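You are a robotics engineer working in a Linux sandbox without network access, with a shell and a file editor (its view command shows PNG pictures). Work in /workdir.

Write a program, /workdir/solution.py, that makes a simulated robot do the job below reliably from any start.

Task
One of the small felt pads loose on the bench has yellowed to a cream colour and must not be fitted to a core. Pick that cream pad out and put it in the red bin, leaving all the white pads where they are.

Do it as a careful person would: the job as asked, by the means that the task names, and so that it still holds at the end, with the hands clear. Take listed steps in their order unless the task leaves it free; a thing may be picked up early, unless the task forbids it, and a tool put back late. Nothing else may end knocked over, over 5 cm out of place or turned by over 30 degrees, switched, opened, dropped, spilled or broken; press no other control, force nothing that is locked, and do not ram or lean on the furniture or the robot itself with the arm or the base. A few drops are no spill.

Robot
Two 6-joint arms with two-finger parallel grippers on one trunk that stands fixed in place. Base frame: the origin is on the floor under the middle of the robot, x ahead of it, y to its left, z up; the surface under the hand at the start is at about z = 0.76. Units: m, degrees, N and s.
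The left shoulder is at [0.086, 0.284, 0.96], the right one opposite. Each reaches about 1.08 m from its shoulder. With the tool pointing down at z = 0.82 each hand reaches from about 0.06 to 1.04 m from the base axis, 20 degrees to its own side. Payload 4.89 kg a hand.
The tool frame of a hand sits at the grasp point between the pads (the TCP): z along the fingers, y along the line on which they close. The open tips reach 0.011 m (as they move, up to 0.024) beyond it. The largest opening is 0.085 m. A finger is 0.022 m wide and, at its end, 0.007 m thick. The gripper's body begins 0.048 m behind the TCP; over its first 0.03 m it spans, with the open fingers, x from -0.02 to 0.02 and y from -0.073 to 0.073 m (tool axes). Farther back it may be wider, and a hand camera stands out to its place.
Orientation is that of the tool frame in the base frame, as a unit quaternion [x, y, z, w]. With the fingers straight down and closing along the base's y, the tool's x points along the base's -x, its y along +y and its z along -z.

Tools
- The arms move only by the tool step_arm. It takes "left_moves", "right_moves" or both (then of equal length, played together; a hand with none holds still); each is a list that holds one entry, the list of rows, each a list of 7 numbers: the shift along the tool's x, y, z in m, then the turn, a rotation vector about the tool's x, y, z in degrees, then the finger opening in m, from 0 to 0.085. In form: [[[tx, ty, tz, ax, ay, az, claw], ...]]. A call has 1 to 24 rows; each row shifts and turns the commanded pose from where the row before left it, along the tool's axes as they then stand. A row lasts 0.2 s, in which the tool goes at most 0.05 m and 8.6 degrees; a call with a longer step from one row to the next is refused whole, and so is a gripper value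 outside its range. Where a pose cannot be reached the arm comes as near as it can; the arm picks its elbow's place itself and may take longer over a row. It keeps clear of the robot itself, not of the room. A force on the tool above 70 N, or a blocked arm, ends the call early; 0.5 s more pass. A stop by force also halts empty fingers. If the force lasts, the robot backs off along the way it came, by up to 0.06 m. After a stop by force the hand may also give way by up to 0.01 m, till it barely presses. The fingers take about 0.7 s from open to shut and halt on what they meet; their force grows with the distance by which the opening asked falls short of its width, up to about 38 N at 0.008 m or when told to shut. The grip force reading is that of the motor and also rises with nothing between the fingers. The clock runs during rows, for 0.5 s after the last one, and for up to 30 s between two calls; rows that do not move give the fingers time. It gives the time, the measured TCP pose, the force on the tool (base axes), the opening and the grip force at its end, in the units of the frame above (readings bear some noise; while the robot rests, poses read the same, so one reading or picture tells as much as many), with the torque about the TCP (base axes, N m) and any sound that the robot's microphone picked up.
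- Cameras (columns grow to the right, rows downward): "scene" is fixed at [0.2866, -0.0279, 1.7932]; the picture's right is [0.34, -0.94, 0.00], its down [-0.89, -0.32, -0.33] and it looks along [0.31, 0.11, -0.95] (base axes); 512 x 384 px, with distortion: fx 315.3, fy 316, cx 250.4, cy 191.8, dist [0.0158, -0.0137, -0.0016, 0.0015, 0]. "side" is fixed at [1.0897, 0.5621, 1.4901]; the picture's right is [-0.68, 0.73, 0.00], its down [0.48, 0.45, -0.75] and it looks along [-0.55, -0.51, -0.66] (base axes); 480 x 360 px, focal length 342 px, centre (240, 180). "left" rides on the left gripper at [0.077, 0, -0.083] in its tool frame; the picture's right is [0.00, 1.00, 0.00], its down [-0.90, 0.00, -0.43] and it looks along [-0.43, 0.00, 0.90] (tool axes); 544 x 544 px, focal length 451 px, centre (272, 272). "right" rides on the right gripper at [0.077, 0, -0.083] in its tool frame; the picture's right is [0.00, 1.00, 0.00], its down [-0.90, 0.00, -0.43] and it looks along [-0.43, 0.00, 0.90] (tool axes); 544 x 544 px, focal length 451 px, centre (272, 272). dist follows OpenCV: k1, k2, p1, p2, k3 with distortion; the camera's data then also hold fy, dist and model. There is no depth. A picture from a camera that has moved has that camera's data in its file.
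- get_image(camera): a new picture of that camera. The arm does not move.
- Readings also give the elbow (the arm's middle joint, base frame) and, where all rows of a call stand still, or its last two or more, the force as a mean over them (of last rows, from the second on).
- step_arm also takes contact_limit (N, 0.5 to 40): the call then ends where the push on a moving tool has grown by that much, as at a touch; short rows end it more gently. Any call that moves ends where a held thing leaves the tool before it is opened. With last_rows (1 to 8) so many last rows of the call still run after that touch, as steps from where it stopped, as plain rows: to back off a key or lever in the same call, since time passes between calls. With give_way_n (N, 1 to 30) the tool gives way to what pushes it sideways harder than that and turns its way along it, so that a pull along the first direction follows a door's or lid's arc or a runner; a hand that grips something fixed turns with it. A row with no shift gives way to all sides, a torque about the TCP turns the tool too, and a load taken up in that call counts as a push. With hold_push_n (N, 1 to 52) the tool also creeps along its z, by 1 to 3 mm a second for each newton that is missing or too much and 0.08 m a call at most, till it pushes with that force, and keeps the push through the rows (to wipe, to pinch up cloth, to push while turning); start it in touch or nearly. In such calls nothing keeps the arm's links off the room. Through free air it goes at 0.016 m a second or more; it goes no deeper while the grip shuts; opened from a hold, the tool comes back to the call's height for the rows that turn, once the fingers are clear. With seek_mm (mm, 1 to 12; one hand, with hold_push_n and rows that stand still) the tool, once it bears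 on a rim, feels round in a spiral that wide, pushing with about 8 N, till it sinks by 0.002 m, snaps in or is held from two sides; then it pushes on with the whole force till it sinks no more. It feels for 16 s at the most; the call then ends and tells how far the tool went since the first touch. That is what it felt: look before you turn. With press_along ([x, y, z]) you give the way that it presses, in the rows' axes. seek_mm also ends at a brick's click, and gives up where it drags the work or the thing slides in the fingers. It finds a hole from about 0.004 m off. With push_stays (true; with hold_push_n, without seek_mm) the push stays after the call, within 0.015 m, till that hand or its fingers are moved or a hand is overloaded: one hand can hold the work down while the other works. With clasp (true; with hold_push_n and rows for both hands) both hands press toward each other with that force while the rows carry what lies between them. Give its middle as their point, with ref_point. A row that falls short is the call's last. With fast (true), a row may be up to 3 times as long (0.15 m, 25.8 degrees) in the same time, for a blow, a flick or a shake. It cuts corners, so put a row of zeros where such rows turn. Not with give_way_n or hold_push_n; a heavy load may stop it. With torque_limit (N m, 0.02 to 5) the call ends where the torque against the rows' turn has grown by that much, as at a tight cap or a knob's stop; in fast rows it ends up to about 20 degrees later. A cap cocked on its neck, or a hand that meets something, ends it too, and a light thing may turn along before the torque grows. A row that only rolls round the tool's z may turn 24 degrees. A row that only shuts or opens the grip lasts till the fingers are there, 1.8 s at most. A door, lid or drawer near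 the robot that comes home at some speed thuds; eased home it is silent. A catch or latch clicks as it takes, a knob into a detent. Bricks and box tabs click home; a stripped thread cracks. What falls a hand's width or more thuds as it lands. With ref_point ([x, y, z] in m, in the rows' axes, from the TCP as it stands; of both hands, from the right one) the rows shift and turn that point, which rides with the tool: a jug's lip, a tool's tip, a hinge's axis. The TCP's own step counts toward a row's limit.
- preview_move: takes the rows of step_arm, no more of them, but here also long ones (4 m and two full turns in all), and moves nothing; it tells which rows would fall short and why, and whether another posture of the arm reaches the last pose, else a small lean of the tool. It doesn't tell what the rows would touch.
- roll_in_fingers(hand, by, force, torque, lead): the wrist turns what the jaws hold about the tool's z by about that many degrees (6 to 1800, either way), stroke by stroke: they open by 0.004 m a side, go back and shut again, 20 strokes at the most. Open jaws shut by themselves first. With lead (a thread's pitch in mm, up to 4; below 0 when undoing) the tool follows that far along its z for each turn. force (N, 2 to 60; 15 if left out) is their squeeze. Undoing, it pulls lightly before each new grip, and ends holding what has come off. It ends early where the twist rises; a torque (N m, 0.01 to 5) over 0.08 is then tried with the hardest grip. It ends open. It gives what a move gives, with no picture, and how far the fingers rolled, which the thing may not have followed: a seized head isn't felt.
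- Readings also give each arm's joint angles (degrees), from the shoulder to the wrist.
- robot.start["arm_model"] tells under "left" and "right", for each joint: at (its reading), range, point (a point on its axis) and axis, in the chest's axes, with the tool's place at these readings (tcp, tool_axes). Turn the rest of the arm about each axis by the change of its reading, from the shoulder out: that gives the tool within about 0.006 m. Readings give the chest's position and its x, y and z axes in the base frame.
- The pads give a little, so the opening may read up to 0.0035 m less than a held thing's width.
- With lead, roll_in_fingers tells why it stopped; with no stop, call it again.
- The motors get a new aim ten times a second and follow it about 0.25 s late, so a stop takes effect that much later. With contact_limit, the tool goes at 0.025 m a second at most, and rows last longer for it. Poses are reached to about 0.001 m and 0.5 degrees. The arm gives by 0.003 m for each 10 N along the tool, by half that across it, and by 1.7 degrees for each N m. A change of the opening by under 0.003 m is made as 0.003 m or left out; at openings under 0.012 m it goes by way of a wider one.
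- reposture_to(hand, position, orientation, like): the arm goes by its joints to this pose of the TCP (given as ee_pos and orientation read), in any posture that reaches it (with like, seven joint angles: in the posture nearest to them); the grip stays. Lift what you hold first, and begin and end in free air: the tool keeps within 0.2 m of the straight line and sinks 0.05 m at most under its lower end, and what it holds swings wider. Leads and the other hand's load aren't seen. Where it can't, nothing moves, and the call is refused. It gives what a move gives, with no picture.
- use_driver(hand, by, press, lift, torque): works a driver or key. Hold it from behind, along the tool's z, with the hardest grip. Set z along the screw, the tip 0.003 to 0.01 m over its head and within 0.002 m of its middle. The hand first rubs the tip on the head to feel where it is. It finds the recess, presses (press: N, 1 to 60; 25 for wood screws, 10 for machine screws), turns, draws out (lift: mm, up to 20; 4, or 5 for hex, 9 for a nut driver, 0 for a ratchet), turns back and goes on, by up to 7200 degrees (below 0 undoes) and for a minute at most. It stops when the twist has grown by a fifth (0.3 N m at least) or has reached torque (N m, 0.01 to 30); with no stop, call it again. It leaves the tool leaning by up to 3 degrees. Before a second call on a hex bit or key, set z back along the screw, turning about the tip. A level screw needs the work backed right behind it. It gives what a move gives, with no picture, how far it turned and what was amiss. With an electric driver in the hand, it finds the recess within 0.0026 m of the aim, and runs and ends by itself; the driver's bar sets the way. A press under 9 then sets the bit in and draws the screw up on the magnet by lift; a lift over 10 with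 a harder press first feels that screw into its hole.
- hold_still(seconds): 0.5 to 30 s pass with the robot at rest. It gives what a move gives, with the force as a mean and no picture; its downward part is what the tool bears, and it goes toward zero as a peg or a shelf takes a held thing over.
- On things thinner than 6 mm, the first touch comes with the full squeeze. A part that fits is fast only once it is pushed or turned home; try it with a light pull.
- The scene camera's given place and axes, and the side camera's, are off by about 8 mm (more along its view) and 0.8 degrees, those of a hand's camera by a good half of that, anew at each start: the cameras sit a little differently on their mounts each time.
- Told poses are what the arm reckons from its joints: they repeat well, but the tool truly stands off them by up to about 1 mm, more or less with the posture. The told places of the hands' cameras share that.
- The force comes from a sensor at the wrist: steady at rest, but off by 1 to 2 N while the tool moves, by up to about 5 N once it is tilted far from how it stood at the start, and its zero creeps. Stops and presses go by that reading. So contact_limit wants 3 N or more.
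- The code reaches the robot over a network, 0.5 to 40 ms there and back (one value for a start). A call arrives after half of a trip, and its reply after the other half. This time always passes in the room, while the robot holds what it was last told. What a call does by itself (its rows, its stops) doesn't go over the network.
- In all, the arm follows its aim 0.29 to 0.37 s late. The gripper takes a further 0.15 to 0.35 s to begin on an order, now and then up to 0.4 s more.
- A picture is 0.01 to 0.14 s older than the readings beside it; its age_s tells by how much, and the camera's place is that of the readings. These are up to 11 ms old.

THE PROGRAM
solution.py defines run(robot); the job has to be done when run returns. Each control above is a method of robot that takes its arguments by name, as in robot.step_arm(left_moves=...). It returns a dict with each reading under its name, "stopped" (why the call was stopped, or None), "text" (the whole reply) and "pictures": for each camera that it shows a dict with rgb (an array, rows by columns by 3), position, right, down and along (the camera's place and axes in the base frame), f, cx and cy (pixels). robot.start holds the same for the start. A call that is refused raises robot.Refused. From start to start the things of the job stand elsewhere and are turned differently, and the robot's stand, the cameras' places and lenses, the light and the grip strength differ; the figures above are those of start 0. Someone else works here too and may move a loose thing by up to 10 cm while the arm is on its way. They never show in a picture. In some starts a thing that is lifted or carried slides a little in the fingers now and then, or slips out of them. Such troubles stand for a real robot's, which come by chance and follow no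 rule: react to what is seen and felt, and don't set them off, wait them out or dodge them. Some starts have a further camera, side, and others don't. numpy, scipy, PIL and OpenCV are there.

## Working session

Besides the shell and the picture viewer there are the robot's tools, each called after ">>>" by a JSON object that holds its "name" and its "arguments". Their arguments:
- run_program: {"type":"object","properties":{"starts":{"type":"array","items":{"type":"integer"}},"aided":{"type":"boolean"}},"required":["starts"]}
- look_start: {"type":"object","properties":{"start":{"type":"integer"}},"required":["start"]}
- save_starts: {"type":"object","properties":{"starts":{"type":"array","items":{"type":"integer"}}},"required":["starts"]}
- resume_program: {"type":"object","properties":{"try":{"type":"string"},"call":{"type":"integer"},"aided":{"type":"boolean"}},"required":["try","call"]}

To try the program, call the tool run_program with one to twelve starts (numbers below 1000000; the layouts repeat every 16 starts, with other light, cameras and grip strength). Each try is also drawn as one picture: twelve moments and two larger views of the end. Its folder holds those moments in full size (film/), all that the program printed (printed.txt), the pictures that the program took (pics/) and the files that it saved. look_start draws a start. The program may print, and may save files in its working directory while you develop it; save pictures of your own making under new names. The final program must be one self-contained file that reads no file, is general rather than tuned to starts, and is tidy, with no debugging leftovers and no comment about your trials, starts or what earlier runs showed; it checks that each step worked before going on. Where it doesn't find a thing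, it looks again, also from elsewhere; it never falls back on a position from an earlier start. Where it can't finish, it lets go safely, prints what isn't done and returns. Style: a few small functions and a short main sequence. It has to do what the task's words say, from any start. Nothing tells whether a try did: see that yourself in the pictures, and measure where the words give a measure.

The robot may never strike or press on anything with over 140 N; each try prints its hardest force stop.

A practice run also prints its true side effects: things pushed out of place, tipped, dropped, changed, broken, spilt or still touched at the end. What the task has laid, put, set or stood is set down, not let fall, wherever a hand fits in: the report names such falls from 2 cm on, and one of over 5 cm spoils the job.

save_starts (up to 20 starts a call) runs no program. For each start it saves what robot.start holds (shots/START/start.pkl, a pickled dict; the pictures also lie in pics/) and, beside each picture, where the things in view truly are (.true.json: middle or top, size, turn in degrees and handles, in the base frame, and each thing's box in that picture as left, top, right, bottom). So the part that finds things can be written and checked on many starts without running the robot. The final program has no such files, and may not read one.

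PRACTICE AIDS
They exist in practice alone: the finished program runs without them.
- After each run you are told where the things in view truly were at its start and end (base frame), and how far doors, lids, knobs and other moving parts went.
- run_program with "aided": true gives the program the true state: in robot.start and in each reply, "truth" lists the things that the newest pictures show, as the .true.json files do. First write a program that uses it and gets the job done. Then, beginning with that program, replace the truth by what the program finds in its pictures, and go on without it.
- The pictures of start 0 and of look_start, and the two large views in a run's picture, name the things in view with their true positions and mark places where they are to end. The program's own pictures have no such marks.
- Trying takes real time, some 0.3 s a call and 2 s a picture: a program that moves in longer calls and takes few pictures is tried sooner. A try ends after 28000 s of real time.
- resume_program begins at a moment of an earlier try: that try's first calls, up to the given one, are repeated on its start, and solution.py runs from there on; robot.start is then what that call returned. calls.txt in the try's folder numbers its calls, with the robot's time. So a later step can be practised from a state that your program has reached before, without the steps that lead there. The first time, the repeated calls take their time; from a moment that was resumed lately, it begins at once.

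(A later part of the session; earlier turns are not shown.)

```bash
cd /workdir && for d in runs/03[012]_*; do echo "$d: $(cat $d/printed.txt | tr '\n' '|')"; done; cut -c1-150 runs/031_start4119/calls.txt; ls runs/031_start4119/pics; python - <<'E'
import glob
from PIL import Image, ImageDraw
ds=sorted(glob.glob('runs/03[012]_*'))
W=272
sheet=Image.new('RGB',(W*6,W*3))
for i,d in enumerate(ds):
    f=sorted(x for x in glob.glob(d+'/pics/*.png') if x.endswith(('left.png','right.png')))[-1]
    im=Image.open(f).convert('RGB').resize((W,W)); ImageDraw.Draw(im).text((4,4),d.split('start')[1],fill='yellow')
    sheet.paste(im,(i%6*W,i//6*W))
sheet.save('final_bins2.png')
E
```

```text
runs/030_start2144: The cream pad is in the red bin.|
runs/030_start3061: The cream pad is in the red bin.|
runs/031_start4000: The cream pad is in the red bin.|
runs/031_start4017: The cream pad is in the red bin.|
runs/031_start4034: The cream pad is in the red bin.|
runs/031_start4051: The cream pad is in the red bin.|
runs/031_start4068: The cream pad is in the red bin.|
runs/031_start4085: The cream pad is in the red bin.|
runs/031_start4102: The cream pad is in the red bin.|
runs/031_start4119: The cream pad is in the red bin.|
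runs/032_start4136: The cream pad is in the red bin.|
runs/032_start4153: The cream pad is in the red bin.|
runs/032_start4170: The cream pad is in the red bin.|
runs/032_start4187: The cream pad is in the red bin.|
runs/032_start4204: The cream pad is in the red bin.|
runs/032_start4221: The cream pad is in the red bin.|
runs/032_start4238: The cream pad is in the red bin.|
runs/032_start4255: The cream pad is in the red bin.|
1 2.9 s step_arm
2 6.1 s step_arm
3 6.2 s get_image
4 6.5 s get_image
5 12.4 s step_arm
6 12.4 s get_image
7 14.4 s step_arm
8 14.4 s get_image
9 19.4 s step_arm
10 23.6 s step_arm
11 23.6 s get_image
12 25.5 s step_arm
13 25.6 s get_image
14 28.5 s step_arm
15 28.6 s get_image
16 30.1 s step_arm
17 31.4 s step_arm
18 34.8 s step_arm
19 36.9 s step_arm
20 38.0 s step_arm
21 39.9 s step_arm
22 40.7 s step_arm
23 42.2 s step_arm
24 45.9 s step_arm
25 45.9 s get_image
26 49.5 s step_arm
27 49.5 s get_image
28 50.8 s step_arm
29 51.8 s step_arm
30 57.2 s step_arm
31 58.4 s step_arm
32 59.9 s step_arm
33 61.1 s step_arm
34 64.2 s step_arm
35 64.2 s get_image
36 64.5 s get_image
37 70.4 s step_arm
38 71.5 s step_arm
39 71.5 s get_image
40 74.2 s step_arm
41 74.3 s get_image
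42 76.2 s step_arm
43 77.5 s step_arm
44 81.0 s step_arm
45 83.0 s step_arm
46 84.1 s step_arm
47 85.3 s step_arm
48 86.2 s step_arm
49 87.6 s step_arm
50 91.4 s step_arm
51 91.4 s get_image
52 94.4 s step_arm
53 95.4 s step_arm
54 100.8 s step_arm
55 102.4 s step_arm
56 103.9 s step_arm
57 105.3 s step_arm
58 108.2 s step_arm
59 108.2 s get_image
60 112.7 s step_arm
000_left.json
000_left.png
000_right.json
000_right.png
000_scene.json
000_scene.png
000_side.json
000_side.png
004_scene.json
004_scene.png
005_side.json
005_side.png
008_right.json
008_right.png
010_right.json
010_right.png
014_left.json
014_left.png
017_left.json
017_left.png
019_left.json
019_left.png
032_left.json
032_left.png
035_left.json
035_left.png
045_scene.json
045_scene.png
046_side.json
046_side.png
050_right.json
050_right.png
052_right.json
052_right.png
065_right.json
065_right.png
075_right.json
075_right.png
```

View /workdir/final_bins2.png

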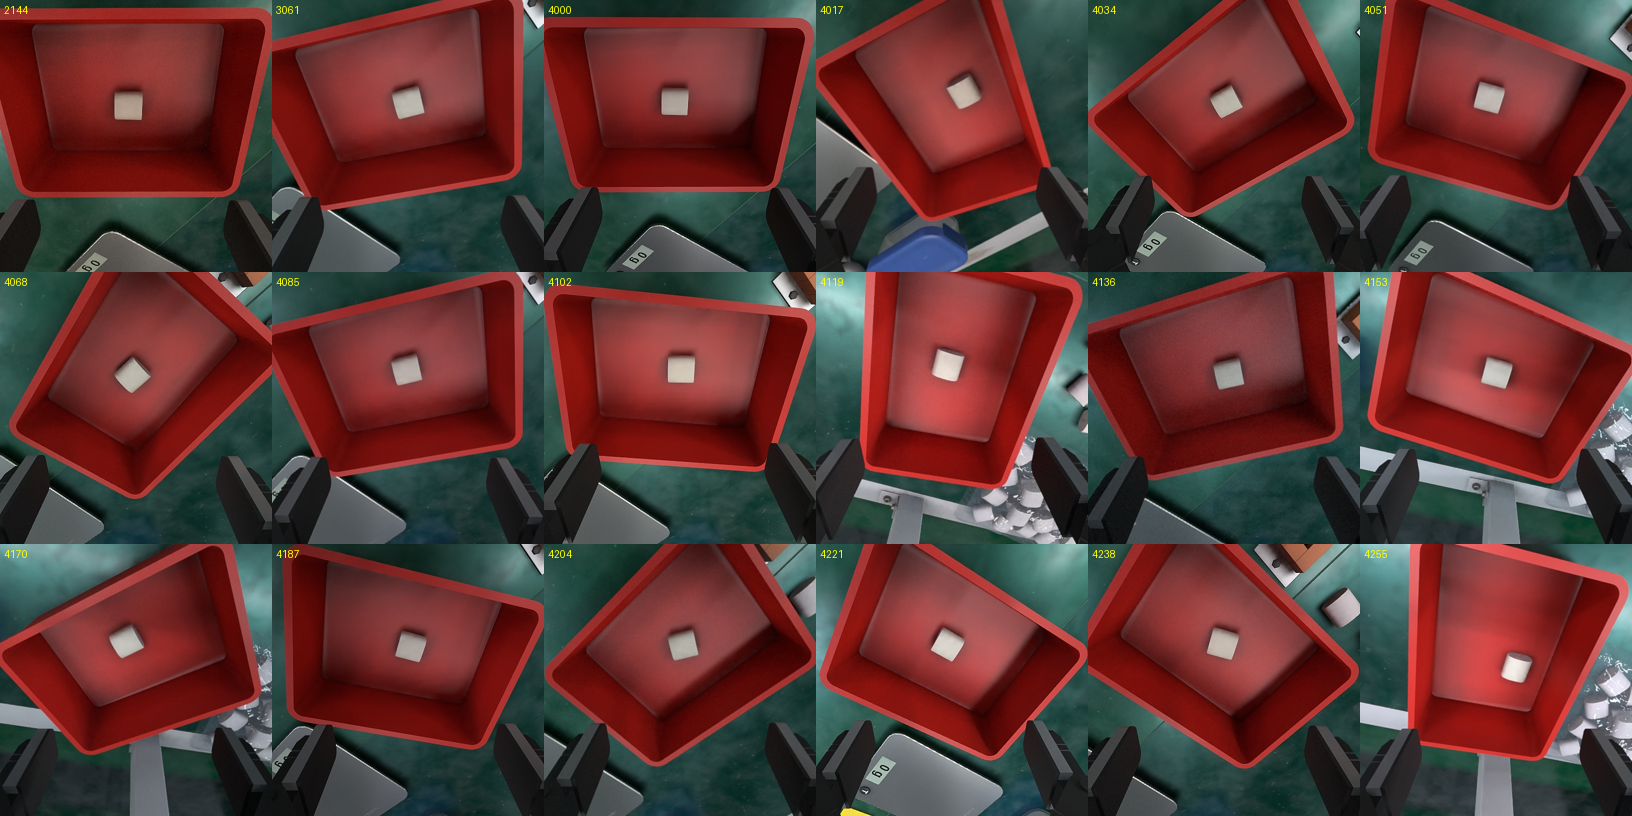

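View /workdir/runs/031_start4119/film.png

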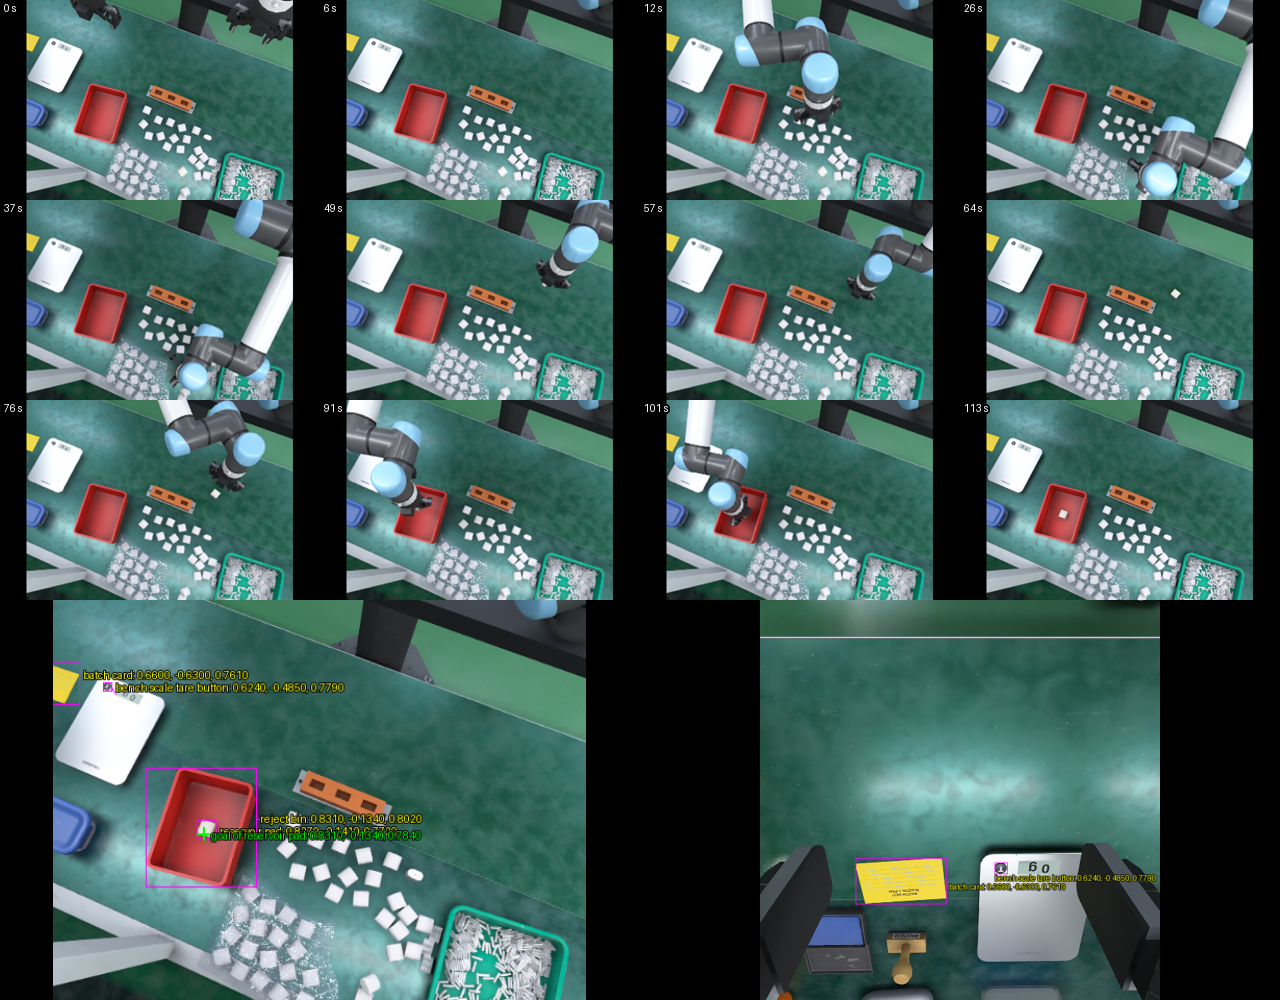

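```bash
cd /workdir && cmp clean.py solution.py && python -m py_compile solution.py && (python -m pyflakes solution.py 2>/dev/null; true) && grep -nE "open\(|truth|imwrite|\.save|pickle|import os|print\(" solution.py; wc -l solution.py
```

```text
859:            print(f"Setback: {setback}")
866:    print("The cream pad is in the red bin." if done else "Not done: the cream pad is not in the red bin.")
866 solution.py
```

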